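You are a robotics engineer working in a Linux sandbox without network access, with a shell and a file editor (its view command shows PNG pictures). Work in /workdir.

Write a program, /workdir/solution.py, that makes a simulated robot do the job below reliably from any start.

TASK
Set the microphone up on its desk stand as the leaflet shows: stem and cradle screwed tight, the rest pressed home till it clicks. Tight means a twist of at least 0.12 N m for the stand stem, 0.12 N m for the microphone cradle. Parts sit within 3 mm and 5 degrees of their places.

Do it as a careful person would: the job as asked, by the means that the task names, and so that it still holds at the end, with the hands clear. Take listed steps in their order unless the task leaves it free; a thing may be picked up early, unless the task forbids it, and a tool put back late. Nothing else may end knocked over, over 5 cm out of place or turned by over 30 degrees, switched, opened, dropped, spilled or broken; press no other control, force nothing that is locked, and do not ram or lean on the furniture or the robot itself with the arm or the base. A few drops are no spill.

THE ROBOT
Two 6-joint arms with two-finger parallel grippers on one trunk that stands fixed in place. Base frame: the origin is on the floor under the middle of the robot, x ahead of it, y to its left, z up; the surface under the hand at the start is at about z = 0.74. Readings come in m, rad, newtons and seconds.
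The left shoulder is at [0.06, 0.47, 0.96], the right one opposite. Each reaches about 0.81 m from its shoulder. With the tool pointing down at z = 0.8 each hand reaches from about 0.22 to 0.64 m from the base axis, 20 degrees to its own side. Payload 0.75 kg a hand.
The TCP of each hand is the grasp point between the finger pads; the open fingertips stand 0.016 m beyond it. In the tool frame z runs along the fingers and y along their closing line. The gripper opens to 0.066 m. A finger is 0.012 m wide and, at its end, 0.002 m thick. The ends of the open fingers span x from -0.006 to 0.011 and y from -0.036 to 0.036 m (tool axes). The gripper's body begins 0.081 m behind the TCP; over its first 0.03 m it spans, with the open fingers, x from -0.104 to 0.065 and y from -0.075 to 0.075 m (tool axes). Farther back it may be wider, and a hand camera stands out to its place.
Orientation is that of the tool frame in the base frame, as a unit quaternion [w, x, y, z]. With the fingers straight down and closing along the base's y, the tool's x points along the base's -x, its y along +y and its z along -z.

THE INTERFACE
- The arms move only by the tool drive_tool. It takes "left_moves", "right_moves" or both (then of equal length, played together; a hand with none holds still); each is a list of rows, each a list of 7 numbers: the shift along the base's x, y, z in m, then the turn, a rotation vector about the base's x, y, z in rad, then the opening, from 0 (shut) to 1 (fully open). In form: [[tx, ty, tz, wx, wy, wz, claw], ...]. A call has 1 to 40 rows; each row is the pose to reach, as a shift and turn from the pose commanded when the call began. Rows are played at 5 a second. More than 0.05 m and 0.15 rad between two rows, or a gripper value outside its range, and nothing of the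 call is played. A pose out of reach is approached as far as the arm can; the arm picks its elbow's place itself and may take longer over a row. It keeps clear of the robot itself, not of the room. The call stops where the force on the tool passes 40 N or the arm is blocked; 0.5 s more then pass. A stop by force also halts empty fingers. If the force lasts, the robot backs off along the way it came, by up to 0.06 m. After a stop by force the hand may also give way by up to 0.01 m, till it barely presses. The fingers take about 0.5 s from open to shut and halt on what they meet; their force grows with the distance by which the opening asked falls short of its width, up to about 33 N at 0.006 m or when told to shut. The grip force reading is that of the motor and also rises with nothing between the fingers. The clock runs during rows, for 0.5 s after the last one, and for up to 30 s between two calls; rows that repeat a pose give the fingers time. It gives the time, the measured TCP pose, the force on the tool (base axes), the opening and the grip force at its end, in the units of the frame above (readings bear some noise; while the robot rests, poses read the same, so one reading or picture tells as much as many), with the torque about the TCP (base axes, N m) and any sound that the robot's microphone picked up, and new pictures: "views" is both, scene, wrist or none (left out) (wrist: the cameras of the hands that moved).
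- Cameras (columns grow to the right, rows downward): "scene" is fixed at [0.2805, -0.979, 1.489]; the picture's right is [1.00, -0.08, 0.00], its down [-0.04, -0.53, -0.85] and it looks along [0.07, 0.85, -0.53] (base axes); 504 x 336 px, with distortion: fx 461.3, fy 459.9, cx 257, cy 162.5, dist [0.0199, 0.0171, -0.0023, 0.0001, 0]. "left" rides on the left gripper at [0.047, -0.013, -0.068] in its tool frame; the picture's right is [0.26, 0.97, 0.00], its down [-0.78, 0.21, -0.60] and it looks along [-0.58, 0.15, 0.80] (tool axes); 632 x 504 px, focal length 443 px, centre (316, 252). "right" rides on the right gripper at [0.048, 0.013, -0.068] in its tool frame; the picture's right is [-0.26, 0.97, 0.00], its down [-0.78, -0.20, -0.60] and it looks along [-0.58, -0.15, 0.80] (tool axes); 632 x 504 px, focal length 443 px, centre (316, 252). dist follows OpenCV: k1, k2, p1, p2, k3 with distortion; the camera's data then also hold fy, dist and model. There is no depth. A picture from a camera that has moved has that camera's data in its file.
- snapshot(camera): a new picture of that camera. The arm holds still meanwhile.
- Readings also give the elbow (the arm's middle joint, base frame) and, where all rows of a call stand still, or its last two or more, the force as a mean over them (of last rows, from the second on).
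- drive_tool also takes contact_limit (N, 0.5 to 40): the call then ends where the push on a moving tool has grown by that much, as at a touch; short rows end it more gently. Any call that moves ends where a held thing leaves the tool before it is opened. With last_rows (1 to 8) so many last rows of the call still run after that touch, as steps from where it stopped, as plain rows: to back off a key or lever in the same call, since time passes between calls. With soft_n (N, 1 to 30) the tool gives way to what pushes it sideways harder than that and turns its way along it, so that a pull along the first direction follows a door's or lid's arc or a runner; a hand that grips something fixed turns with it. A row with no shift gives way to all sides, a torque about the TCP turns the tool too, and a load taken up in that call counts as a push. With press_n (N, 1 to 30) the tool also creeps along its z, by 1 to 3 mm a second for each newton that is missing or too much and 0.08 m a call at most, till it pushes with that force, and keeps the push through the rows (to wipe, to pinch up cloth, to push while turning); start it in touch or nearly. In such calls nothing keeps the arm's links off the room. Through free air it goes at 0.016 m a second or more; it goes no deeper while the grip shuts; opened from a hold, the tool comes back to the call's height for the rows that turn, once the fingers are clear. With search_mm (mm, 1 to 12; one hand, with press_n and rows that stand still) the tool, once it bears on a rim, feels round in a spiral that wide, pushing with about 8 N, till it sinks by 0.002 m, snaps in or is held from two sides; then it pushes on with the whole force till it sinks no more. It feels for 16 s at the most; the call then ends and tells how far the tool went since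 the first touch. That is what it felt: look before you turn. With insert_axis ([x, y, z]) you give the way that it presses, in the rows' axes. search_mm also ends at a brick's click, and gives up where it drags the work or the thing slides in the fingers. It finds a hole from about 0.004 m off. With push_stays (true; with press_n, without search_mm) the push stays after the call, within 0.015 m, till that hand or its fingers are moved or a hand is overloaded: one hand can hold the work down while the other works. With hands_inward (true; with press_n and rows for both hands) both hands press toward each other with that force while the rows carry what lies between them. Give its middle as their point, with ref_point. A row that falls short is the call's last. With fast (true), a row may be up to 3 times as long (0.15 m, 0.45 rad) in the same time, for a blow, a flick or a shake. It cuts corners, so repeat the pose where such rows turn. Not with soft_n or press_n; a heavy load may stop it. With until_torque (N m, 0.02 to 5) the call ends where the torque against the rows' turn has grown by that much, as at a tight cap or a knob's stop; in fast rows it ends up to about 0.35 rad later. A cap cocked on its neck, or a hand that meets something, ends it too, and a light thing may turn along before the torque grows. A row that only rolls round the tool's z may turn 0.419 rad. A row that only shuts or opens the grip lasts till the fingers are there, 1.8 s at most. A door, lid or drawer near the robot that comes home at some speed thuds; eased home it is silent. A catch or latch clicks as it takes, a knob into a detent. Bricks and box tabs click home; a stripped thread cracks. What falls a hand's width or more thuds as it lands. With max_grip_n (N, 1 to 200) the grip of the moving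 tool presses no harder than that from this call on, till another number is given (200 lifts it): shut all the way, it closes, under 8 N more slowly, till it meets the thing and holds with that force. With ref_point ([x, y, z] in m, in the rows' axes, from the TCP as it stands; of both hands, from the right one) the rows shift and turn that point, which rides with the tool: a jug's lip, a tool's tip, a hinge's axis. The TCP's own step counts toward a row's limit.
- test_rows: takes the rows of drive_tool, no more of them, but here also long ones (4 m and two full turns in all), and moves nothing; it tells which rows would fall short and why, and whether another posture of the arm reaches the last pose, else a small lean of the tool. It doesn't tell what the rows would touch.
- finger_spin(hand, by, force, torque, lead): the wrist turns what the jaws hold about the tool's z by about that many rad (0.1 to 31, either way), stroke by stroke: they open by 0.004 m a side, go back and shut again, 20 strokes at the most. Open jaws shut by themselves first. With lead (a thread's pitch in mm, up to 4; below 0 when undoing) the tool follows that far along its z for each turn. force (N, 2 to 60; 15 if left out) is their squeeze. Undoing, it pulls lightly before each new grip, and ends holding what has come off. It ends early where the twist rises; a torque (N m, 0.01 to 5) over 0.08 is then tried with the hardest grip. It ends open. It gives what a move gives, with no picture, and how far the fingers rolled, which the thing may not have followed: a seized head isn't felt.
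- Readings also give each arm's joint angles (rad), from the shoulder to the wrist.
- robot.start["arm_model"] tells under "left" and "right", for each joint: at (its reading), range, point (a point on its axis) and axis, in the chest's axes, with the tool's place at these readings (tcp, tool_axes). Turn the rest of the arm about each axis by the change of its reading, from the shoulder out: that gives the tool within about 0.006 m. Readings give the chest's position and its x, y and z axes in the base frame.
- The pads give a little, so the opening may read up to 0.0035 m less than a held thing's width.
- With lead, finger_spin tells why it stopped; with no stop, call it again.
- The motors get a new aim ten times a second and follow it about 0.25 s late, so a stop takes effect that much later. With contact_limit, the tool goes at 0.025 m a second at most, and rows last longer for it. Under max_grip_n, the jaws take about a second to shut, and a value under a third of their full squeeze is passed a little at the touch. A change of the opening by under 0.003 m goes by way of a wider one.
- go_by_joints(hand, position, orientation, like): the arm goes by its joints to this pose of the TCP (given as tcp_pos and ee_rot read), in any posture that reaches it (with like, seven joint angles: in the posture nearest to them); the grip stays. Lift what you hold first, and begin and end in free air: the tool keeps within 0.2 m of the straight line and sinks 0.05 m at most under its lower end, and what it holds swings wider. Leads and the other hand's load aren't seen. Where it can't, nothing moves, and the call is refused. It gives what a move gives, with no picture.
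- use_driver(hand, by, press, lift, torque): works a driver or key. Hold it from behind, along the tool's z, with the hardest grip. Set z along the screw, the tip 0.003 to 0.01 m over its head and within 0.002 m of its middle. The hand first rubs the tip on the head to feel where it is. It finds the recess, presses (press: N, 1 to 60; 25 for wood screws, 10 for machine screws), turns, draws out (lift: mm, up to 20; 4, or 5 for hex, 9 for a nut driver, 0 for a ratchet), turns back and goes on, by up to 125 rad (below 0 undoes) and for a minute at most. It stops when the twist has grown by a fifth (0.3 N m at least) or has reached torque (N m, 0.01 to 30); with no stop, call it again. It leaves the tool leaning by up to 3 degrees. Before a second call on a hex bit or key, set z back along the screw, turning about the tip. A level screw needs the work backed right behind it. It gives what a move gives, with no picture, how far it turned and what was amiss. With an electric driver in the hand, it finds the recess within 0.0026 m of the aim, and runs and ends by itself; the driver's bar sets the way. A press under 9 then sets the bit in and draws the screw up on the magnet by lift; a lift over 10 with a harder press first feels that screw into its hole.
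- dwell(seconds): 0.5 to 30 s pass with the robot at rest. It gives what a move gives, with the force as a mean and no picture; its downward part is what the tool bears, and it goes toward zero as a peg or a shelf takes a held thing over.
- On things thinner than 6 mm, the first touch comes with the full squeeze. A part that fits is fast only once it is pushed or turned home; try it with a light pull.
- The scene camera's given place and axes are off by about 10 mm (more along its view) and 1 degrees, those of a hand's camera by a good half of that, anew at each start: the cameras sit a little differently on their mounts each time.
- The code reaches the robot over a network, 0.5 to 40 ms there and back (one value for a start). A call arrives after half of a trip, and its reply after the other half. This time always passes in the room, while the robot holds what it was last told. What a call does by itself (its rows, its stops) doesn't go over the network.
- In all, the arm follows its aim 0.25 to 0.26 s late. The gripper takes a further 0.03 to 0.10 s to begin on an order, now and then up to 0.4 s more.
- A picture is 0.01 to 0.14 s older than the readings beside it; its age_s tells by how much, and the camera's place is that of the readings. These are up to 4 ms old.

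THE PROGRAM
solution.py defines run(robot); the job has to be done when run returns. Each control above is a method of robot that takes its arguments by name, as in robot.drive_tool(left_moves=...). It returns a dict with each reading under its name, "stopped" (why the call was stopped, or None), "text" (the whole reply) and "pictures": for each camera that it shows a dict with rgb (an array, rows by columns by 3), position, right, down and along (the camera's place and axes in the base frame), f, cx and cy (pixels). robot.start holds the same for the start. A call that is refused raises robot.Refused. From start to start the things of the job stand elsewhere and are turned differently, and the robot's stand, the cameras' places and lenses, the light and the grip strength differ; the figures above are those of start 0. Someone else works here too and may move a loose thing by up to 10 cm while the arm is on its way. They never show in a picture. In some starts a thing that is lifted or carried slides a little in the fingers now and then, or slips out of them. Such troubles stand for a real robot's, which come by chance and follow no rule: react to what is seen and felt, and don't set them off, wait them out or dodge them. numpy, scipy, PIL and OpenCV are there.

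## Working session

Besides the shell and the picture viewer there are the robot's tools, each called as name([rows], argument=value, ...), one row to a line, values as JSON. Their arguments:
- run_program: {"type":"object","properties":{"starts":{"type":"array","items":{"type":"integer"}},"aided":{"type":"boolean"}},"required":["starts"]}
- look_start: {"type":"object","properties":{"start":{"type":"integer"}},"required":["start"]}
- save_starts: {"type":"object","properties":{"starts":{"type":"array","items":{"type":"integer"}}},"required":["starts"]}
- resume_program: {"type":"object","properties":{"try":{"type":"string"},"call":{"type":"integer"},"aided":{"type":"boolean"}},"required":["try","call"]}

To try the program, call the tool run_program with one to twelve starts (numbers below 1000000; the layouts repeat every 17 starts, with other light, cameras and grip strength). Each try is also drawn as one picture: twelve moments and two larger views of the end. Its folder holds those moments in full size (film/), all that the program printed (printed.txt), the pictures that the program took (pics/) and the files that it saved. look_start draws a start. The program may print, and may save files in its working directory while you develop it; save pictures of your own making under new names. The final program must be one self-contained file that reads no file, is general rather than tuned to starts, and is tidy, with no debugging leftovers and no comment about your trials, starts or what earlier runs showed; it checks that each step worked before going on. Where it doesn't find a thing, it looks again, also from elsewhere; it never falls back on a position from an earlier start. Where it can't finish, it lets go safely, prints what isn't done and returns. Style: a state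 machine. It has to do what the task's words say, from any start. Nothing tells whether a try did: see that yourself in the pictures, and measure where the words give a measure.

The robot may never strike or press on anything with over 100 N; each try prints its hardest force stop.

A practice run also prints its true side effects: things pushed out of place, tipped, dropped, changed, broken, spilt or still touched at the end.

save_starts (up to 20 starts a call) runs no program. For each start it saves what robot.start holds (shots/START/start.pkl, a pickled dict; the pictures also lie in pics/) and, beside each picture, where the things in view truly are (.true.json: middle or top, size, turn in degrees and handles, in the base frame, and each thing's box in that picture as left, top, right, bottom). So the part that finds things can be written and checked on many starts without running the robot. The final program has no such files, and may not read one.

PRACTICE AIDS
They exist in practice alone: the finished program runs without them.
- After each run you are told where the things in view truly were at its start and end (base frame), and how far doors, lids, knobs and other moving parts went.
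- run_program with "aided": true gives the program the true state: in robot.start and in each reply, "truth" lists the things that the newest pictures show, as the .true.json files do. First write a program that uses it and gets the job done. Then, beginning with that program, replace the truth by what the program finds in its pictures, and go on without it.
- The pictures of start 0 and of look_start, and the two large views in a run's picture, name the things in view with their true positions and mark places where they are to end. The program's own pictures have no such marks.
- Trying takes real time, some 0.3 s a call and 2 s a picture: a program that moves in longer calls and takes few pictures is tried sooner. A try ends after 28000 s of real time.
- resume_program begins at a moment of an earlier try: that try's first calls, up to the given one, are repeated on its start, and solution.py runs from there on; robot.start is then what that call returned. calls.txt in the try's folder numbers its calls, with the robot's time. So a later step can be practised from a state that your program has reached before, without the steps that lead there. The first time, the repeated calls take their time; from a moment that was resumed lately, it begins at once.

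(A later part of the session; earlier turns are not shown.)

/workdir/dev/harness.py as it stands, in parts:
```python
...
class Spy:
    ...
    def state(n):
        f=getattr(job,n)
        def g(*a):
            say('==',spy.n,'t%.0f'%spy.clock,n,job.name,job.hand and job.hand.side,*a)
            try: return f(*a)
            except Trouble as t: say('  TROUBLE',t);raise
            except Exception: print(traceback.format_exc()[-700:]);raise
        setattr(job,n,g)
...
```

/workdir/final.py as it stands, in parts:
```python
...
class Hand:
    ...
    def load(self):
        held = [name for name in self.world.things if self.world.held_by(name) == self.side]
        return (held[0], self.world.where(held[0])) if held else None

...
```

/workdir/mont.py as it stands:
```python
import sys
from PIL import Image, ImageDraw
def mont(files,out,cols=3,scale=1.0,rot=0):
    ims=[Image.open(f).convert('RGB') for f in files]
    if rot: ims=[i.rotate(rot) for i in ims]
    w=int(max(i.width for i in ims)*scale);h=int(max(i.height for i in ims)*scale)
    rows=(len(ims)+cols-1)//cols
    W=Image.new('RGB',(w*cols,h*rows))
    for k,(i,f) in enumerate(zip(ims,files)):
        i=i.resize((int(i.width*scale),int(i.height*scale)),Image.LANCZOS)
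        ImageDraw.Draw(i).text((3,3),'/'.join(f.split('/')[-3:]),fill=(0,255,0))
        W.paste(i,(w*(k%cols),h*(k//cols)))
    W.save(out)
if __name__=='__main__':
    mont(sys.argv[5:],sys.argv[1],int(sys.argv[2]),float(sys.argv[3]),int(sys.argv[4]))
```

```bash
cd /workdir; cat src/70_hand.py src/80_job.py
```

```text
# ---------------------------------------------------------------- moving one hand

STIFFNESS = np.array([43, 265, 227, 10.4, 37, 10.4])
PLAY = np.array([2.3, 3.5, 6, 2, 2, 2]) * 0.001
NOTICED = np.array([0.7, 1.5, 1.5, 2, 2, 2]) * 0.001
SAG = np.array([0, 0.039, 0.023, 0.03, 0.03, 0])
GAP = 0.018


class Trouble(Exception):
    """A step could not be carried out."""
    weight, missing = 1, None


class Missing(Trouble):
    """A thing is not where it was believed to be."""

    def __init__(self, name):
        super().__init__(f"the {name} is not where it was")
        self.missing = name


class NotFound(Trouble):
    """A thing is nowhere to be seen."""
    weight = 4


class Hand:
    """One arm. Its aim is kept ahead of the wanted posture by the sag and the friction of each joint."""

    def __init__(self, robot, side, world, room):
        self.robot, self.side, self.world, self.room = robot, side, world, room
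        room.hands[side] = self
        self.clicked = False
        self.read(robot.start)
        self.claw = min(1.0, self.width / FULL_OPENING)
        self.lead, self.unsure = self.slack(self.q)[0], np.ones(6, bool)

    def read(self, reply):
        side = self.side
        q = np.delete(reply[f"{side}_joint angles"], 2) * JOINT_SIGN[side]
        T = chain(side, q)[0]
        error = np.r_[reply[f"{side}_tcp_pos"] - T[:3, 3],
                      unrot(from_quaternion(reply[f"{side}_ee_rot"]) @ T[:3, :3].T)]
        weight = np.array([3, 3, 3, 1, 1, 1])
        J = jacobian(side, q) * weight[:, None]
        self.q = q + np.linalg.solve(J.T @ J + np.eye(6), J.T @ (weight * error))
        self.listen(reply)
        self.width = reply[f"{side}_gripper_width"]
        self.force = np.array(reply[f"{side}_wrist_force"])
        self.twist = -np.array(reply[f"{side}_wrist_torque"]) @ T[:3, 2]

    def listen(self, reply):
        self.clicked |= any(sound in str(reply.get("heard")) for sound in ("snap", "click"))

    @property
    def tool(self):
        return self.world.tool(self.side, self.q)

    @property
    def load(self):
        held = [name for name in self.world.things if self.world.held_by(name) == self.side]
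        return (held[0], self.world.where(held[0])) if held else None

    @property
    def has_dropped(self):
        return self.load and self.width < 0.002

    def joints(self, T, near=None):
        return self.world.joints(self.side, T, self.q if near is None else near)

    def eased(self, T):
        """A tool pose, leant outward as far as is needed to bring it within easy reach."""
        axis = unit(np.cross(T[:3, 3] - SHOULDER[self.side], Z))
        poses = [pose(T[:3, 3], rot(lean * axis) @ T[:3, :3]) for lean in np.arange(0, 0.6, 0.03)]
        return poses[np.argmax(self.joints(np.array(poses))[:, 2] > 0.55)]

    def slack(self, q):
        """The lead that each joint needs against gravity, and against its friction."""
        T, points, axes = chain(self.side, q)
        sag = SAG * np.cross(axes, (T[:3, 3] + points[4]) / 2 - points)[:, 2]
        return sag, PLAY + np.abs(sag) * [0, 0.5, 0, 0, 0, 0]

    def drive(self, aims, **options):
        """Plays joint aims as rows from the present aim."""
        present = self.q + self.lead
        start, first = chain(self.side, np.array([present, aims[0]]))[0]
        jump = np.linalg.norm(untwist(inverse(start) @ first).reshape(2, 3), axis=1) / [0.045, 0.14]
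        T = chain(self.side, np.array([*np.linspace(present, aims[0], 2 + int(jump.max()))[1:-1], *aims]))[0]
        rows = [[*(U[:3, 3] - start[:3, 3]), *unrot(U[:3, :3] @ start[:3, :3].T), self.claw] for U in T]
        reply = self.robot.drive_tool(**{f"{self.side}_moves": np.array(rows).tolist()}, **options)
        self.read(reply)
        self.lead = aims[-1] - self.q
        if reply["stopped"]:
            self.lead, self.unsure[:] = self.slack(self.q)[0] * ("now the measured one" not in reply["text"]), True
        return reply

    def follow(self, Q, push=0.0, hold=0, **options):
        """Moves through postures. push is a downward force to be added at each of them."""
        start, last, way, aims = self.q, self.q, np.zeros(6), []
        for q in Q:
            sag, play = self.slack(q)
            moved = np.abs(q - last) > NOTICED
            way, last = np.where(moved, np.sign(q - last), way), np.where(moved, q, last)
            bend = -push * jacobian(self.side, q)[2] / STIFFNESS
            aims.append(q + sag + bend + play * np.clip(way + 2 * bend / play, -1, 1))
        reply = self.drive(aims + aims[-1:] * hold, **options)
        if not (push or reply["stopped"]):
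            moved = (self.q - start) * way > 0.003
            self.lead += moved * np.where(self.unsure, 1, 0.4) * (sag + play * way - self.lead)
            self.lead = np.clip(self.lead, sag - play - 0.008, sag + play + 0.008)
            self.unsure &= ~moved
        return reply

    def line(self, T, step=0.012):
        """The postures on a straight line to a tool pose."""
        start, Q = self.tool, [self.q]
        shift, turn = T[:3, 3] - start[:3, 3], unrot(T[:3, :3] @ start[:3, :3].T)
        count = 1 + int(max(np.linalg.norm(shift) / step, np.linalg.norm(turn) / 0.1))
        for part in np.arange(1, count + 1) / count:
            Q.append(self.joints(pose(start[:3, 3] + part * shift, rot(part * turn) @ start[:3, :3]), Q[-1]))
        if not np.isfinite(Q).all() or count > 34:
            raise Trouble(f"the {self.side} hand cannot go straight there")
        return Q[1:]

    def move(self, T, step=0.012, **options):
        return self.expect_free(self.follow(self.line(T, step), **options))

    def settle(self, T, point=(0, 0, 0), within=MM, step=0.012):
        """Goes straight to a pose and corrects until a point of the tool is within reach of its place."""
        for attempt in range(8):
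            error = apply(self.tool, np.array([point]))[0] - apply(T, np.array([point]))[0]
            turned = np.linalg.norm(unrot(self.tool[:3, :3] @ T[:3, :3].T))
            if np.linalg.norm(error * [1, 1, 0.35]) < within * (1 + attempt / 10) and turned < 0.025:
                return
            self.move(T, step, hold=1)

    def expect_free(self, reply):
        if reply["stopped"]:
            raise Trouble(f"the {self.side} hand was stopped: {reply['stopped']}")
        if self.has_dropped:
            raise Trouble(f"the {self.load[0]} has slipped out")
        return reply

    def travel(self, goal):
        """Goes to a posture by a clear route."""
        if not within_range(goal):
            raise Trouble(f"the {self.side} hand does not reach there")
        for _ in range(3):
            load = self.load
            route = self.room.route(self.side, self.q, goal, self.width, load)
            if route is None:
                raise Trouble(f"no clear route for the {self.side} hand")
            Q = []
            for a, b in zip(route, route[1:]):
                T = chain(self.side, np.linspace(a, b, 21))[0]
                pace = max(np.linalg.norm(np.diff(T[:, :3, 3], axis=0), axis=1).max() / (0.025 if load else 0.036),
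                           max(np.linalg.norm(unrot(u[:3, :3] @ v[:3, :3].T)) for u, v in zip(T, T[1:])) / 0.115,
                           np.abs(b - a).max() / 20 / 0.13)
                speed = np.minimum(1, np.arange(1, int(20 * pace) + 5) / 3)
                speed = np.minimum(speed, speed[::-1])
                Q += list(a + (np.cumsum(speed) / speed.sum())[:, None] * (b - a))
            for part in np.array_split(Q, 1 + len(Q) // 26):
                self.expect_free(self.follow(part))
            if np.abs(self.q - goal).max() < 0.15:
                return
            if np.abs(self.q - goal)[3] > 1.5:
                self.untangle()
        raise Trouble(f"the {self.side} arm does not take the posture asked")

    def untangle(self):
        """Turns a wrist that has flipped over back, high above the table."""
        self.move(shifted(self.tool, Z * np.clip(TABLE + 0.4 - self.tool[2, 3], 0, 0.2)))
        T = chain(self.side, self.q)[0]
        like = np.insert(solve_joints(self.side, T) * JOINT_SIGN[self.side], 2, 0)
        turn = unrot(T[:3, :3])
        angle = np.linalg.norm(turn)
        self.read(self.robot.go_by_joints(hand=self.side, position=T[:3, 3].tolist(), like=like.tolist(),
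                                          orientation=[np.cos(angle / 2), *(np.sin(angle / 2) * unit(turn))]))
        self.lead, self.unsure[:] = self.slack(self.q)[0], True

    def roll(self, angle, step, hold=0, **options):
        """Turns the last joint alone; any push stays as it is."""
        angles = np.linspace(0, angle, 2 + int(abs(angle) / step))[1:]
        aims = list(self.q + self.lead + np.outer(angles, np.eye(6)[5]))
        return self.drive(aims + aims[-1:] * hold, **options)

    def push(self, force):
        return self.follow([self.q], force, hold=2)

    def lower(self, T, most):
        """Lowers the load step by step to a pose, or till it clicks. Where it stays, the push grows up to a force.

        Returns the postures from which it did not sink.
        """
        held, force, stays = self.load[1], 0.2, []
        for _ in range(30):
            q, height = self.q, (self.tool @ held - T)[2, 3]
            if height < 0 or force > most or self.clicked:
                break
            self.expect_free(self.follow([self.joints(shifted(T, (height - 0.004) * Z) @ inverse(held))], force, 2))
            if (self.tool @ held - T)[2, 3] > height - MM:
                force, stays = force + 2, stays + [q]
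            else:
                force = max(0.2, force - 2)
        return stays

    def back_off(self, distance):
        self.move(self.eased(self.tool @ pose(-distance * Z)))

    def withdraw(self, shift):
        """Goes straight as far along a shift as the way gets no tighter."""
        T = shifted(self.tool, np.linspace(0, 1, 11)[:, None] * shift)
        Q = self.joints(T)
        free = self.room.clearance(self.side, Q, self.width, self.load, extra=self.room.other_arm(self.side))
        reached = np.argmin(np.r_[free >= min(free[0] - 0.003, 0.008), False]) - 1
        if reached > 0 and within_range(Q[reached]):
            self.follow(self.line(T[reached]))

    def grip(self, width):
        """Opens or shuts the fingers to a width; 0 grips with full force."""
        self.claw = min(1.0, width / FULL_OPENING)
        self.drive([self.q + self.lead] * 2)

    def lower_load(self):
        """Lowers what is held straight down till it touches something."""
        if load := self.load:
            height = SHAPES[load[0]].solids.placed(self.tool @ load[1]).spans()[0].min() - TABLE
            self.follow(self.line(self.eased(shifted(self.tool, -height * Z))), contact_limit=5)
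            self.world.put(load[0], self.tool @ load[1], FALLEN)

    def clear_out(self):
        """Loosens the fingers and draws them back from whatever they are at."""
        self.grip(max(self.claw * FULL_OPENING, self.width + GAP * (self.claw == 0)))
        self.withdraw(-0.09 * self.tool[:3, 2])

    def view(self):
        reply = self.robot.snapshot(camera=self.side)
        self.listen(reply)
        return self.world.add(View(self.side, reply["pictures"][self.side], self.q, self.width))

    def sees(self, tools, points):
        """Which points of the room the camera would see from each tool pose, past the fingers and the load."""
        mount, model = self.world.mount(self.side), self.world.views[0]
        on_tool = apply(inverse(tools), points).reshape(-1, 3)
        near = apply(inverse(mount), on_tool)
        seen = (np.abs(model.project(near) - model.centre) < model.size / 2 - 15).all(1) & (near[:, 2] > 0.04)
        seen &= ~fingers_hide(self.width - 0.004, mount[:3, 3], on_tool)
        if self.load:
            seen &= ~SHAPES[self.load[0]].solids.placed(self.load[1]).hides(mount[:3, 3], on_tool)
        return seen.reshape(len(tools), -1)
# ---------------------------------------------------------------- the job

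LOOSE, ENTERED, FAST, CHECKED = "not put on", "put on but not fast", "fast but not checked", "done"
STIFF_TWIST, TIGHT_TWIST, AMPLE_TWIST = 0.09, 0.19, 0.36
MOST_TROUBLES = 12


class Job:
    """The state machine. Each state is a method that returns the next state; the last returns None."""

    def __init__(self, robot):
        self.robot, self.world = robot, World()
        self.room = Room(self.world)
        self.hands = {side: Hand(robot, side, self.world, self.room) for side in ("right", "left")}
        for side, hand in self.hands.items():
            self.world.add(View(side, robot.start["pictures"][side], hand.q, hand.width))
        self.scout = Scout(self.world, self.room, self.hands)
        self.planner = Planner(self.world, self.room, self.hands)
        self.stage = dict.fromkeys(PARTS, LOOSE)
        self.name = self.hand = self.lie = self.missing = None
        self.stiff, self.troubles_in_hand, self.misses = False, 0, []
        self.presses, self.has_clicked = 0, False
        self.troubles = dict.fromkeys([None, *PARTS], 0)

    def run(self):
        state = self.survey
        while state:
            try:
                state = state()
            except Exception as trouble:
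                print("Trouble:", trouble)
                self.missing = getattr(trouble, "missing", self.missing)
                self.troubles[self.name] += getattr(trouble, "weight", 1)
                state = self.recover if self.troubles[self.name] < 2 * MOST_TROUBLES else self.finish

    # ---- helpers

    @property
    def part(self):
        return PARTS[self.name]

    @property
    def opening(self):
        """How far the fingers open to let go of the held part."""
        return min(FULL_OPENING, self.hand.width + 0.031)

    def seat(self):
        return self.world.where("base") @ self.part.seat

    def off_seat(self, q=None):
        """The part's pose in the axes of its seat; if it is held, also for another posture of the arm."""
        T, side = self.world.where(self.name), self.world.held_by(self.name)
        if side:
            T = self.world.tool(side, self.hands[side].q if q is None else q) @ T
        return inverse(self.seat()) @ T

    def is_on(self, highest=None):
        """Whether the part is over its seat, and past the rim or else not over a given height."""
        *across, height = self.off_seat()[:3, 3]
        highest = highest or (self.part.entry + self.part.inside) / 2 - 0.3 * MM
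        return np.hypot(*across) < 7 * MM and -4 * MM < height < highest

    def over_seat(self, height):
        """The pose that the held part is to have at a height over its seat."""
        return self.seat() @ pose(height * Z) @ self.lie

    def aim(self, height):
        return self.over_seat(height) @ inverse(self.world.where(self.name))

    def reach_for(self, hand, name, hold, opening, distance=BACK_OFF):
        """Brings the open fingers round a thing, looking at it from close by first."""
        hand.grip(opening)
        hand.travel(hand.joints(hand.eased(standing_off(self.world.where(name) @ hold, distance)), np.zeros(6)))
        self.scout.glance(hand, name)
        hand.move(hand.eased(backed(self.world.where(name) @ hold, distance / 2)))
        hand.settle(self.world.where(name) @ hold, PAD, within=2 * MM)

    def close_on(self, hand, name, hold):
        """Looks once more, centres the fingers and grips."""
        self.scout.glance(hand, name)
        hand.settle(self.world.where(name) @ hold, PAD)
        hand.grip(0)
        if not -0.0045 < hand.width - width_in(name, hold) < 0.002:
            raise Trouble(f"the fingers did not close on the {name}")

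    def line_up(self, offset):
        """Brings the held part to just over the rim, at an offset from the middle."""
        self.lie[:3, 3] = offset
        for _ in range(3):
            self.hand.settle(self.aim(self.part.entry + 4 * MM), self.world.where(self.name)[:3, 3], 0.8 * MM, 0.004)
            self.scout.glance(self.hand, self.name, "base")
            if np.linalg.norm((self.off_seat()[:3, 3] - offset)[:2]) < 1.2 * MM:
                break

    def take_over(self, hand):
        """Notes that the part now goes with the hand."""
        self.hand, self.troubles_in_hand, self.misses, hand.clicked = hand, 0, [], False
        self.world.put(self.name, inverse(hand.tool) @ self.world.where(self.name), IN_HAND, hand.side)

    def let_go(self):
        """Leaves the part on the stand."""
        hand, height = self.hand, np.clip(self.off_seat()[2, 3], 0, self.part.entry)
        hand.push(0.5)
        self.world.put(self.name, self.seat() @ pose(height * Z, self.lie[:3, :3]), ON_STAND)
        hand.grip(self.opening)
        hand.back_off(BACK_OFF)

    def set_down(self):
        """Lowers the held part on to a free spot of the table till it bears, and leaves it there."""
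        world, hand = self.world, self.scout.use(self.hand)
        T = self.planner.put_down(hand, self.name)
        hand.travel(hand.joints(shifted(T, SET_DOWN_FROM * Z) @ inverse(world.where(self.name)), np.zeros(6)))
        world.refit(hand.view(), self.name)
        hand.clicked = False
        hand.lower(shifted(T, -0.015 * Z), 3)
        hand.push(0.5)
        world.put(self.name, shifted(T, (hand.tool @ world.where(self.name) - T)[:3, 3] * [1, 1, 0]),
                  ON_TABLE if lean_of(T) < 0.1 else FALLEN, spread=2)
        hand.grip(hand.width + GAP)
        hand.back_off(BACK_OFF)

    # ---- states

    def survey(self):
        self.scout.survey()
        return self.choose

    def choose(self):
        """Picks the next step from what is done and what is in hand."""
        self.name = next((name for name, stage in self.stage.items() if stage != CHECKED), None)
        if not self.name or self.troubles[self.name] > MOST_TROUBLES:
            return self.finish
        if self.world.lost:
            return self.find
        if self.world.held_by(self.name):
            return self.carry if self.troubles_in_hand < 3 else self.put_down
        stage = self.stage[self.name]
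        if stage == FAST:
            return self.check
        if self.part.turning_height and self.planner.upright_ease(self.world.where("base")) < 0.2 * (stage == LOOSE):
            return self.draw_base_near
        return self.screw if stage == ENTERED and self.part.turning_height else self.pick

    def find(self):
        for name in sorted(self.world.lost, key=lambda name: name != "base"):
            self.scout.find(name)
        if self.world.rest(self.name) != ON_STAND:
            self.stage[self.name] = LOOSE
        elif self.stage[self.name] == LOOSE and self.is_on():
            self.stage[self.name] = ENTERED
        return self.choose

    def draw_base_near(self):
        """Slides the base a little, so that an upright hand reaches over it."""
        world, shift = self.world, self.planner.base_shift()
        hand, hold = self.planner.drag(shift)
        opening = width_in("base", hold) + GAP
        self.reach_for(self.scout.use(hand), "base", hold, opening)
        self.close_on(hand, "base", hold)
        start = hand.tool
        hand.settle(shifted(start, shift), step=0.004, within=1.5 * MM)
        for name in ["base"] + [self.name] * (world.rest(self.name) == ON_STAND):
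            world.renew(name, hand.tool @ inverse(start) @ world.where(name))
        hand.grip(opening)
        hand.back_off(BACK_OFF)
        self.scout.glance(hand, "base")
        return self.choose

    def pick(self):
        hand, hold = self.planner.pick(self.name)
        opening = opening_for(self.name, hold, lean_of(self.world.where(self.name)) > 0.5)
        self.reach_for(self.scout.use(hand), self.name, hold, opening)
        self.close_on(hand, self.name, hold)
        self.take_over(hand)
        if self.stage[self.name] == ENTERED:
            self.lie = pose(R=spin(2, yaw_of(self.off_seat())))
            return self.press
        hand.move(shifted(hand.tool, LIFT * Z), step=0.006)
        self.scout.glance(hand, self.name)
        return self.carry

    def put_down(self):
        """Puts the part down in order to take it up in a better way."""
        self.troubles[self.name] += 1
        self.set_down()
        return self.choose

    def hand_over(self):
        giver, opening = self.hand, self.opening
        taker = next(hand for hand in self.hands.values() if hand is not giver)
        if not (plan := self.planner.hand_over(giver, taker, self.name)):
            return self.put_down
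        posture, hold = plan
        giver.travel(posture)
        self.scout.glance(giver, self.name)
        held = self.world.things[self.name]
        self.world.put(self.name, giver.tool @ self.world.where(self.name), HELD_OUT)
        try:
            self.reach_for(taker, self.name, hold, opening_for(self.name, hold))
            self.close_on(taker, self.name, hold)
        except Exception as trouble:
            self.world.things[self.name] = held
            raise Trouble(f"the {self.name} was not handed over: {trouble}")
        giver.grip(opening)
        self.take_over(taker)
        giver.back_off(BACK_OFF)
        self.scout.glance(taker, self.name)
        self.troubles[self.name] += 1
        return self.choose

    def carry(self):
        """Brings the held part over its partner."""
        hand, part = self.hand, self.part
        self.lie = self.planner.place(hand, self.name)
        if self.lie is None:
            return self.hand_over if self.name == "shield" else self.put_down
        mouth = apply(self.seat(), grid([-0.012, 0.012], [-0.012, 0.012], part.entry + np.array([-0.02, -0.01, 0])))
        self.scout.peek(self.scout.use(hand), self.aim(part.entry + HOVER), "base", mouth)
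        hand.travel(hand.joints(self.aim(part.entry + HOVER)))
        self.scout.glance(hand, self.name, "base")
        return self.enter

    def enter(self):
        """Lowers the held part past its partner's rim, and tries again close by where it meets the rim."""
        hand, part = self.hand, self.part
        hand.clicked, drifts = False, []
        for _ in range(8):
            if self.planner.place(hand, self.name) is None:
                raise Trouble(f"the {self.name} has slid in the fingers")
            eye = (inverse(self.seat()) @ hand.tool @ self.world.mount(hand.side))[:3, 3]
            offset = likeliest_hole([self.off_seat(q)[:3, 3] for q in self.misses], eye)
            offset = offset - sum(drifts) / (len(drifts) + 1)
            self.line_up(offset)
            for q in hand.lower(self.over_seat(part.inside - 2 * MM), 5 if part.turning_height else 3)[:1]:
                self.misses.append(q)
                drifts.append((self.off_seat(q)[:3, 3] - offset) * [1, 1, 0])
            self.world.put(self.name, self.world.where(self.name), IN_HAND, hand.side)
            self.scout.glance(hand, self.name, "base")
            if self.is_on():
                self.stage[self.name], self.lie[:2, 3] = ENTERED, self.off_seat()[:2, 3] / 2
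                self.presses, self.has_clicked = 0, False
                return self.start_thread if part.turning_height else self.press
            hand.move(shifted(hand.tool, max(0.004, part.entry + 0.004 - self.off_seat()[2, 3]) * Z))
        raise Trouble(f"the {self.name} does not go on")

    def start_thread(self):
        """Gives the part its first bit of a turn, so that it stays on when let go."""
        hand, turns = self.hand, pose(R=spin(2, -0.07 * np.arange(9)))
        tools = self.over_seat(self.off_seat()[2, 3]) @ turns @ inverse(self.world.where(self.name))
        passed = backed(tools), backed(tools, BACK_OFF / 2)
        good = self.planner.rate(hand, tools, passed, self.opening, (self.name,)) > 0.15
        count = max(1, np.argmin(np.r_[good & within_range(hand.joints(tools)), False]))
        hand.follow(hand.joints(tools[:count]), 4)
        self.lie, self.stiff = self.lie @ turns[count - 1], False
        self.let_go()
        return self.choose

    def screw(self):
        """Turns the part down stroke by stroke with an upright hand, till it is tight."""
        stroke = self.planner.stroke(self.name)
        if not stroke:
            return self.draw_base_near
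        hand, first, last, way_in = stroke
        width = SHAPES[self.name].width(self.part.turning_height)
        opening = min(width + GAP, FULL_OPENING)

        def hold(roll):
            T = self.world.where(self.name)
            q = self.planner.upright_posture(hand, self.name, T) + [0, 0, 0, 0, 0, roll]
            return inverse(T) @ self.world.tool(hand.side, q) @ pose(-1.5 * MM * X)

        self.reach_for(self.scout.use(hand), self.name, hold(way_in), opening, HIGH_BACK_OFF)
        for _ in range(int(45 / (last - first))):
            hand.roll(first - hand.q[5], 0.3)
            self.scout.glance(hand, self.name, "base")
            if not self.is_on(self.part.entry + 2 * MM):
                raise Missing(self.name)
            hand.settle(self.world.where(self.name) @ hold(first), PAD)
            hand.grip(0)
            if abs(hand.width - width) > 0.0045:
                raise Trouble(f"the fingers did not close on the {self.name}")
            if not self.stiff:
                hand.push(6)
                self.stiff = bool(hand.roll(last - first, 0.1, until_torque=0.1)["stopped"])
            tight = self.stiff and self.tighten(hand, last + 0.1)
            hand.push(0.5)
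            hand.grip(opening)
            if tight:
                self.stage[self.name] = FAST
                hand.roll(way_in - hand.q[5], 0.3)
                hand.back_off(HIGH_BACK_OFF)
                return self.check
        raise Trouble(f"the {self.name} does not come tight")

    def tighten(self, hand, last):
        """Twists on in small steps up to the last roll, pressing the base to the table. Returns whether it is tight."""
        hand.push(10)
        twists = [0, 0]
        while hand.q[5] < last:
            hand.roll(0.025 if twists[-1] > TIGHT_TWIST else 0.05, 0.1, hold=3)
            twists.append(hand.twist)
            if twists[-1] > AMPLE_TWIST or sum(twist > TIGHT_TWIST for twist in twists) >= 14:
                return True
            if len(twists) > 7 and np.mean(twists[-4:]) < STIFF_TWIST:
                self.stiff = False
                break
        return False

    def press(self):
        """Pushes the part down till it clicks."""
        hand = self.hand
        hand.lower(self.over_seat(-0.008), 9 + 4 * min(self.presses, 2))
        hand.push(6)
        if not hand.clicked:
            self.scout.glance(hand, self.name, "base")
            if not self.is_on():
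                self.stage[self.name] = LOOSE
                raise Trouble(f"the {self.name} has missed its place")
        self.let_go()
        self.presses, self.has_clicked = self.presses + 1, self.has_clicked or hand.clicked
        if not self.has_clicked and self.presses < 3:
            raise Trouble(f"the {self.name} did not click")
        self.stage[self.name] = FAST
        return self.check

    def check(self):
        """Looks whether the part sits in its place."""
        self.scout.inspect(self.name)
        if not self.is_on(2.5 * MM) or lean_of(self.off_seat()) > 0.07:
            self.stage[self.name] = ENTERED
            raise Trouble(f"the {self.name} is not in its place")
        self.world.fix(self.name, "base", self.part.seat)
        self.stage[self.name] = CHECKED
        return self.choose

    def recover(self):
        """Gets the hands clear after a failed step and notes what has gone missing."""
        world, name = self.world, self.name
        if name is None:
            return self.survey
        for hand in sorted(self.hands.values(), key=lambda hand: bool(hand.load)):
            if hand.load:
                hand.grip(0)
            if hand.has_dropped:
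                place = (hand.tool @ hand.load[1])[:3, 3]
                world.lose(name, np.r_[place[:2], TABLE])
                self.stage[name] = LOOSE
            if not hand.load:
                hand.clear_out()
            elif self.stage[name] == ENTERED:
                self.let_go()
            else:
                self.troubles_in_hand += 1
                hand.withdraw(0.03 * Z)
        doubtful = [self.missing]
        if world.rest(name) != ON_STAND:
            doubtful.append(name)
        elif self.missing in ("base", name):
            doubtful = ["base", name]
        for thing in doubtful:
            if thing in world.things and not world.held_by(thing):
                world.lose(thing, world.where(thing)[:3, 3])
        self.missing = None
        return self.choose

    def finish(self):
        """Puts down what is still held, takes the hands away and tells how the job stands."""
        for hand in sorted(self.hands.values(), key=lambda hand: not hand.load):
            steps = [self.set_down, hand.lower_load, hand.clear_out] if hand.load else []
            for step in steps + [lambda: self.scout.park(hand)]:
                try:
                    step()
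                except Exception as trouble:
                    print("Trouble:", trouble)
        left = [f"the {name} is {stage}" for name, stage in self.stage.items() if stage != CHECKED]
        print("Not done: " + "; ".join(left) + "." if left else "The microphone is set up.")


def run(robot):
    Job(robot).run()
```

```bash
cd /workdir; sed -n 400,432p runs/046_start50/calls.txt | cut -c1-260; cat dev/harness.py
```

```text
400 736.0 s snapshot
401 738.9 s drive_tool
402 738.9 s snapshot
403 745.1 s drive_tool
404 746.2 s drive_tool
405 750.4 s drive_tool
406 750.4 s snapshot
407 751.8 s drive_tool
408 753.4 s drive_tool
409 754.3 s drive_tool
410 755.2 s drive_tool
411 756.1 s drive_tool
412 757.0 s drive_tool
413 757.9 s drive_tool
414 758.9 s drive_tool
415 759.8 s drive_tool
416 759.8 s snapshot
417 761.0 s drive_tool
418 761.9 s drive_tool
419 762.8 s drive_tool
420 763.7 s drive_tool
421 764.6 s drive_tool
422 765.6 s drive_tool
423 766.5 s drive_tool
424 767.4 s drive_tool
425 768.5 s drive_tool
426 770.4 s drive_tool
427 770.4 s snapshot
428 774.5 s drive_tool
429 777.6 s drive_tool
430 777.6 s snapshot
431 780.6 s drive_tool
432 780.6 s snapshot


import pickle, time, os, traceback
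np.set_printoptions(precision=4, suppress=True, linewidth=170)
VERBOSE=0;LOGF=open('log.txt','w')
NAMES={'stand stem':'stem','microphone body':'body','mesh grille':'grille','microphone cradle':'cradle','stand base':'base','shield holder':'holder','pop shield':'shield'}
def say(*a): print(*a,file=LOGF,flush=True)
class Spy:
    def __init__(s,robot): s.r=robot;s.start=robot.start;s.Refused=robot.Refused;s.n=0;s.log=[];s.truth={};s.clock=0
    def __getattr__(s,name):
        f=getattr(s.r,name)
        def call(**k):
            r=f(**k);s.n+=1;s.clock=r.get('clock',s.clock)
            for t in r.get('truth') or []: s.truth[NAMES.get(t['name'],t['name'])]=t
            s.log.append((name,k,{a:b for a,b in r.items() if a!='pictures'}))
            if r.get('stopped') or r.get('heard'): say('  !',s.n,r.get('stopped'),r.get('heard'))
            return r
        return call
def overlay(w,v,names):
    im=(255*(v.rgb[...,::-1]/255.)**.7).astype(np.uint8).copy()
    for n in names:
        T=w.before_camera(v,n)
        for u in v.project(apply(T,w.edges(v,n,T)[0])):
            if (abs(u)<2000).all(): cv2.circle(im,tuple((u+.5).astype(int).tolist()),1,(0,255,0),-1)
    return np.ascontiguousarray(im[::-1,::-1])
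def instrument(job,spy):
    w=job.world;os.makedirs('ov',exist_ok=True)
    def state(n):
        f=getattr(job,n)
        def g(*a):
            say('==',spy.n,'t%.0f'%spy.clock,n,job.name,job.hand and job.hand.side,*a)
            try: return f(*a)
            except Trouble as t: say('  TROUBLE',t);raise
            except Exception: print(traceback.format_exc()[-700:]);raise
        setattr(job,n,g)
    for n in 'survey find draw_base_near pick hand_over carry enter start_thread screw press check recover finish put_down give_up'.split():
        if hasattr(job,n): state(n)
    sh=w.shows
    def shows(v,n):
        r=sh(v,n);r and r>.2 and say('  shows',n,len(v),round(r,2),w.where(n)[:3,3].round(3),np.degrees(lean_of(w.where(n))).round());return r
    w.shows=shows
    fit=job.scout.fit
    def fit2(view,*names):
        old={n:w.where(n) for n in names};k=w.views.index(view)
        try: fit(view,*names)
        finally:
            out=[]
            for n in names:
                seen=view.sightings.get(w.things[n][0]);d=untwist(inverse(old[n])@w.where(n))
                out.append('%s %s'%(n,seen and 'q%.2f/%d d%s%s'%(seen.quality,seen.count,(d[:3]*1e3).round(1),np.degrees(d[3:]).round(1)+0)))
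                t=spy.truth.get(n)
            if job.name in names and 'base' in names:
                T=job.off_seat();out.append('off%s l%.1f'%((T[:3,3]*1e3).round(1),np.degrees(lean_of(T))))
                t=spy.truth.get(job.name)
                if t: out.append('T%s %s'%(t['centre'],t.get('tilt')))
            say('  v%d c%d'%(k,spy.n),view.side[0],*out)
            cv2.imwrite('ov/%03d.jpg'%k,overlay(w,view,names))
    job.scout.fit=fit2
    for h in job.hands.values():
        def wrap_(h,n,show):
            f=getattr(h,n)
            def g(*a,**k):
                r=f(*a,**k);s=show(h,a,k)
                if s: say('    ',n,s)
                return r
            setattr(h,n,g)
        wrap_(h,'move',lambda h,a,k:VERBOSE and 'err %s dq %s lead %s'%(((h.tool[:3,3]-a[0][:3,3])*1e3).round(1),((h.q-h.joints(a[0]))*1e3).round(1),((h.lead-h.slack(h.q)[0])*1e3).round(1)))
        wrap_(h,'grip',lambda h,a,k:a[0]==0 and 'w%.4f'%h.width)
        wrap_(h,'roll',lambda h,a,k:a[0]>0 and '%.2f q6 %.2f tw %.3f Fz %.1f'%(a[0],h.q[5],h.twist,h.force[2]))
        wrap_(h,'follow',lambda h,a,k:len(a)>1 and job.name in w.things and a[1] not in(.5,6,10) and 'F%g Fz %.1f off%s'%(a[1],h.force[2],(job.off_seat()[:3,3]*1e3).round(1)))
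def run(robot):
    spy=Spy(robot);t=time.process_time();job=Job(spy);instrument(job,spy);w=job.world
    try: MAIN(job,spy)
    except Exception: print(traceback.format_exc()[-900:])
    import resource;print(spy.n,'calls, cpu %.0f, %d MB'%(time.process_time()-t,resource.getrusage(0).ru_maxrss/1024),[s for s in job.stage.values()])
    for v in w.views: v.maps={}
    V=[dict(side=v.side,q=v.q,width=v.width,on_tool=v.on_tool,rgb=np.asarray(v.rgb).astype(np.uint8,copy=False),focal=v.focal) for v in w.views]
    pickle.dump(dict(views=V,log=spy.log,x=w.x[:36],things={n:w.where(n) for n in w.things},clutter=job.room.clutter,mounts=w.mounts),open('state.pkl','wb'))
def MAIN(job,spy): job.run()
```

```bash
cd /workdir; cat > dev/cm.py <<'EOF'
import sys,pickle,numpy as np,cv2
sys.path.insert(0,'/workdir')
run=sys.argv[1]
S=pickle.load(open(f'/workdir/runs/{run}/state.pkl','rb'))
c=S['clutter'];h=(c<0).sum(2)
im=cv2.applyColorMap(np.uint8(np.clip(h*14,0,255)),cv2.COLORMAP_JET)
im=cv2.resize(im[::-1,::-1],None,fx=8,fy=8,interpolation=cv2.INTER_NEAREST)
def px(p): return (int((141-(p[1]+.7)/.01-.5)*8),int((80-(p[0]-.1)/.01-.5)*8))
for a in sys.argv[2:]:
    p=eval(a);cv2.circle(im,px(p),8,(255,255,255),2)
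cv2.imwrite('/tmp/cm.png',im)
if len(sys.argv)>2:
    p=eval(sys.argv[2]);i,j=int(round((p[0]-.1)/.01)),int(round((p[1]+.7)/.01))
    print(h[i-6:i+7,j-6:j+7])
EOF
python dev/cm.py 046_start50 '(0.45,0.267)' '(0.498,0.185)'; python mont.py /tmp/a.jpg 3 0.8 0 runs/046_start50/ov/08[234].jpg; grep -i "valve" runs/046_start50/printed.txt | head; python - <<'EOF'
import pickle,numpy as np
S=pickle.load(open('/workdir/runs/046_start50/state.pkl','rb'))
for i in range(402,428):
    n,k,r=S['log'][i]
    print(i+1,n,r.get('left_tcp_pos'),r.get('left_ee_rot'),r.get('left_wrist_force'),r.get('heard'))
EOF
```

```text
[[0 0 0 0 0 0 0 0 0 0 0 0 0]
 [0 0 0 0 0 0 0 0 0 0 0 0 0]
 [0 0 0 0 0 0 0 0 0 0 0 0 0]
 [0 0 0 0 0 0 0 0 0 0 0 0 0]
 [0 0 0 0 3 4 5 5 4 0 0 0 0]
 [0 0 0 0 3 5 6 6 4 1 0 0 0]
 [0 0 0 0 3 5 6 6 4 1 0 0 0]
 [0 0 0 0 3 4 4 4 4 0 0 0 0]
 [0 0 0 0 3 3 3 3 2 0 0 0 0]
 [0 0 0 0 0 0 0 0 0 0 0 0 0]
 [0 0 0 0 0 0 0 0 0 0 0 0 0]
 [0 0 0 0 0 0 0 0 0 0 0 0 0]
 [0 0 0 0 0 0 0 0 0 0 0 0 0]]
403 drive_tool [0.2627, 0.482, 1.1166] [0.105, 0.442, 0.891, -0.012] [-0.2, -0.2, 0.3] None
404 drive_tool [0.2627, 0.4818, 1.1165] [0.104, 0.442, 0.891, -0.011] [0.7, 1.2, 0.3] None
405 drive_tool [0.4946, 0.2318, 0.811] [0.223, 0.658, 0.697, -0.178] [-5.6, 1.7, 7.6] None
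406 snapshot None None None None
407 drive_tool [0.4968, 0.1885, 0.8062] [0.23, 0.65, 0.7, -0.184] [-2.9, -1.7, 16.5] None
408 drive_tool [0.4985, 0.1923, 0.7613] [0.219, 0.673, 0.686, -0.171] [-5.2, 3.2, 7.8] None
409 drive_tool [0.4987, 0.1919, 0.7615] [0.218, 0.67, 0.689, -0.17] [4.2, -1.3, -3.7] None
410 drive_tool [0.499, 0.1913, 0.7621] [0.217, 0.662, 0.696, -0.174] [1.1, -0.3, -3.5] None
411 drive_tool [0.4991, 0.1913, 0.7624] [0.218, 0.662, 0.696, -0.173] [1.0, -0.7, -3.7] None
412 drive_tool [0.4988, 0.1915, 0.7623] [0.216, 0.664, 0.695, -0.173] [0.1, -0.6, -4.1] None
413 drive_tool [0.4988, 0.1915, 0.7624] [0.216, 0.664, 0.695, -0.173] [1.3, -0.8, -2.1] None
414 drive_tool [0.4989, 0.1914, 0.7626] [0.216, 0.664, 0.694, -0.173] [0.2, 0.8, -3.3] None
415 drive_tool [0.499, 0.1912, 0.7626] [0.218, 0.664, 0.694, -0.173] [1.7, -0.8, -2.6] None
416 snapshot None None None None
417 drive_tool [0.499, 0.1911, 0.7628] [0.218, 0.664, 0.694, -0.173] [6.2, -1.4, -3.6] None
418 drive_tool [0.499, 0.1911, 0.7629] [0.218, 0.664, 0.694, -0.173] [4.5, -1.5, -3.7] None
419 drive_tool [0.4989, 0.1911, 0.7629] [0.218, 0.664, 0.694, -0.173] [4.1, -2.4, -3.2] None
420 drive_tool [0.4988, 0.1911, 0.763] [0.218, 0.664, 0.694, -0.173] [4.2, -2.1, -4.5] None
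421 drive_tool [0.4988, 0.1911, 0.7631] [0.218, 0.664, 0.694, -0.173] [3.5, -2.2, -4.1] None
422 drive_tool [0.4983, 0.191, 0.7633] [0.218, 0.664, 0.694, -0.173] [3.7, -2.0, -2.9] None
423 drive_tool [0.4983, 0.191, 0.7634] [0.218, 0.664, 0.694, -0.173] [3.7, -1.7, -3.9] None
424 drive_tool [0.4982, 0.191, 0.7634] [0.218, 0.664, 0.694, -0.173] [3.4, -0.4, -3.0] None
425 drive_tool [0.4984, 0.1911, 0.7634] [0.217, 0.664, 0.694, -0.172] [6.9, -3.3, 0.4] None
426 drive_tool [0.4961, 0.1963, 0.7925] [0.21, 0.664, 0.697, -0.171] [5.3, -2.7, -6.4] None
427 snapshot None None None None
428 drive_tool [0.3524, 0.1125, 0.8594] [0.172, 0.689, 0.683, -0.171] [-5.4, 4.5, 1.3] None
```

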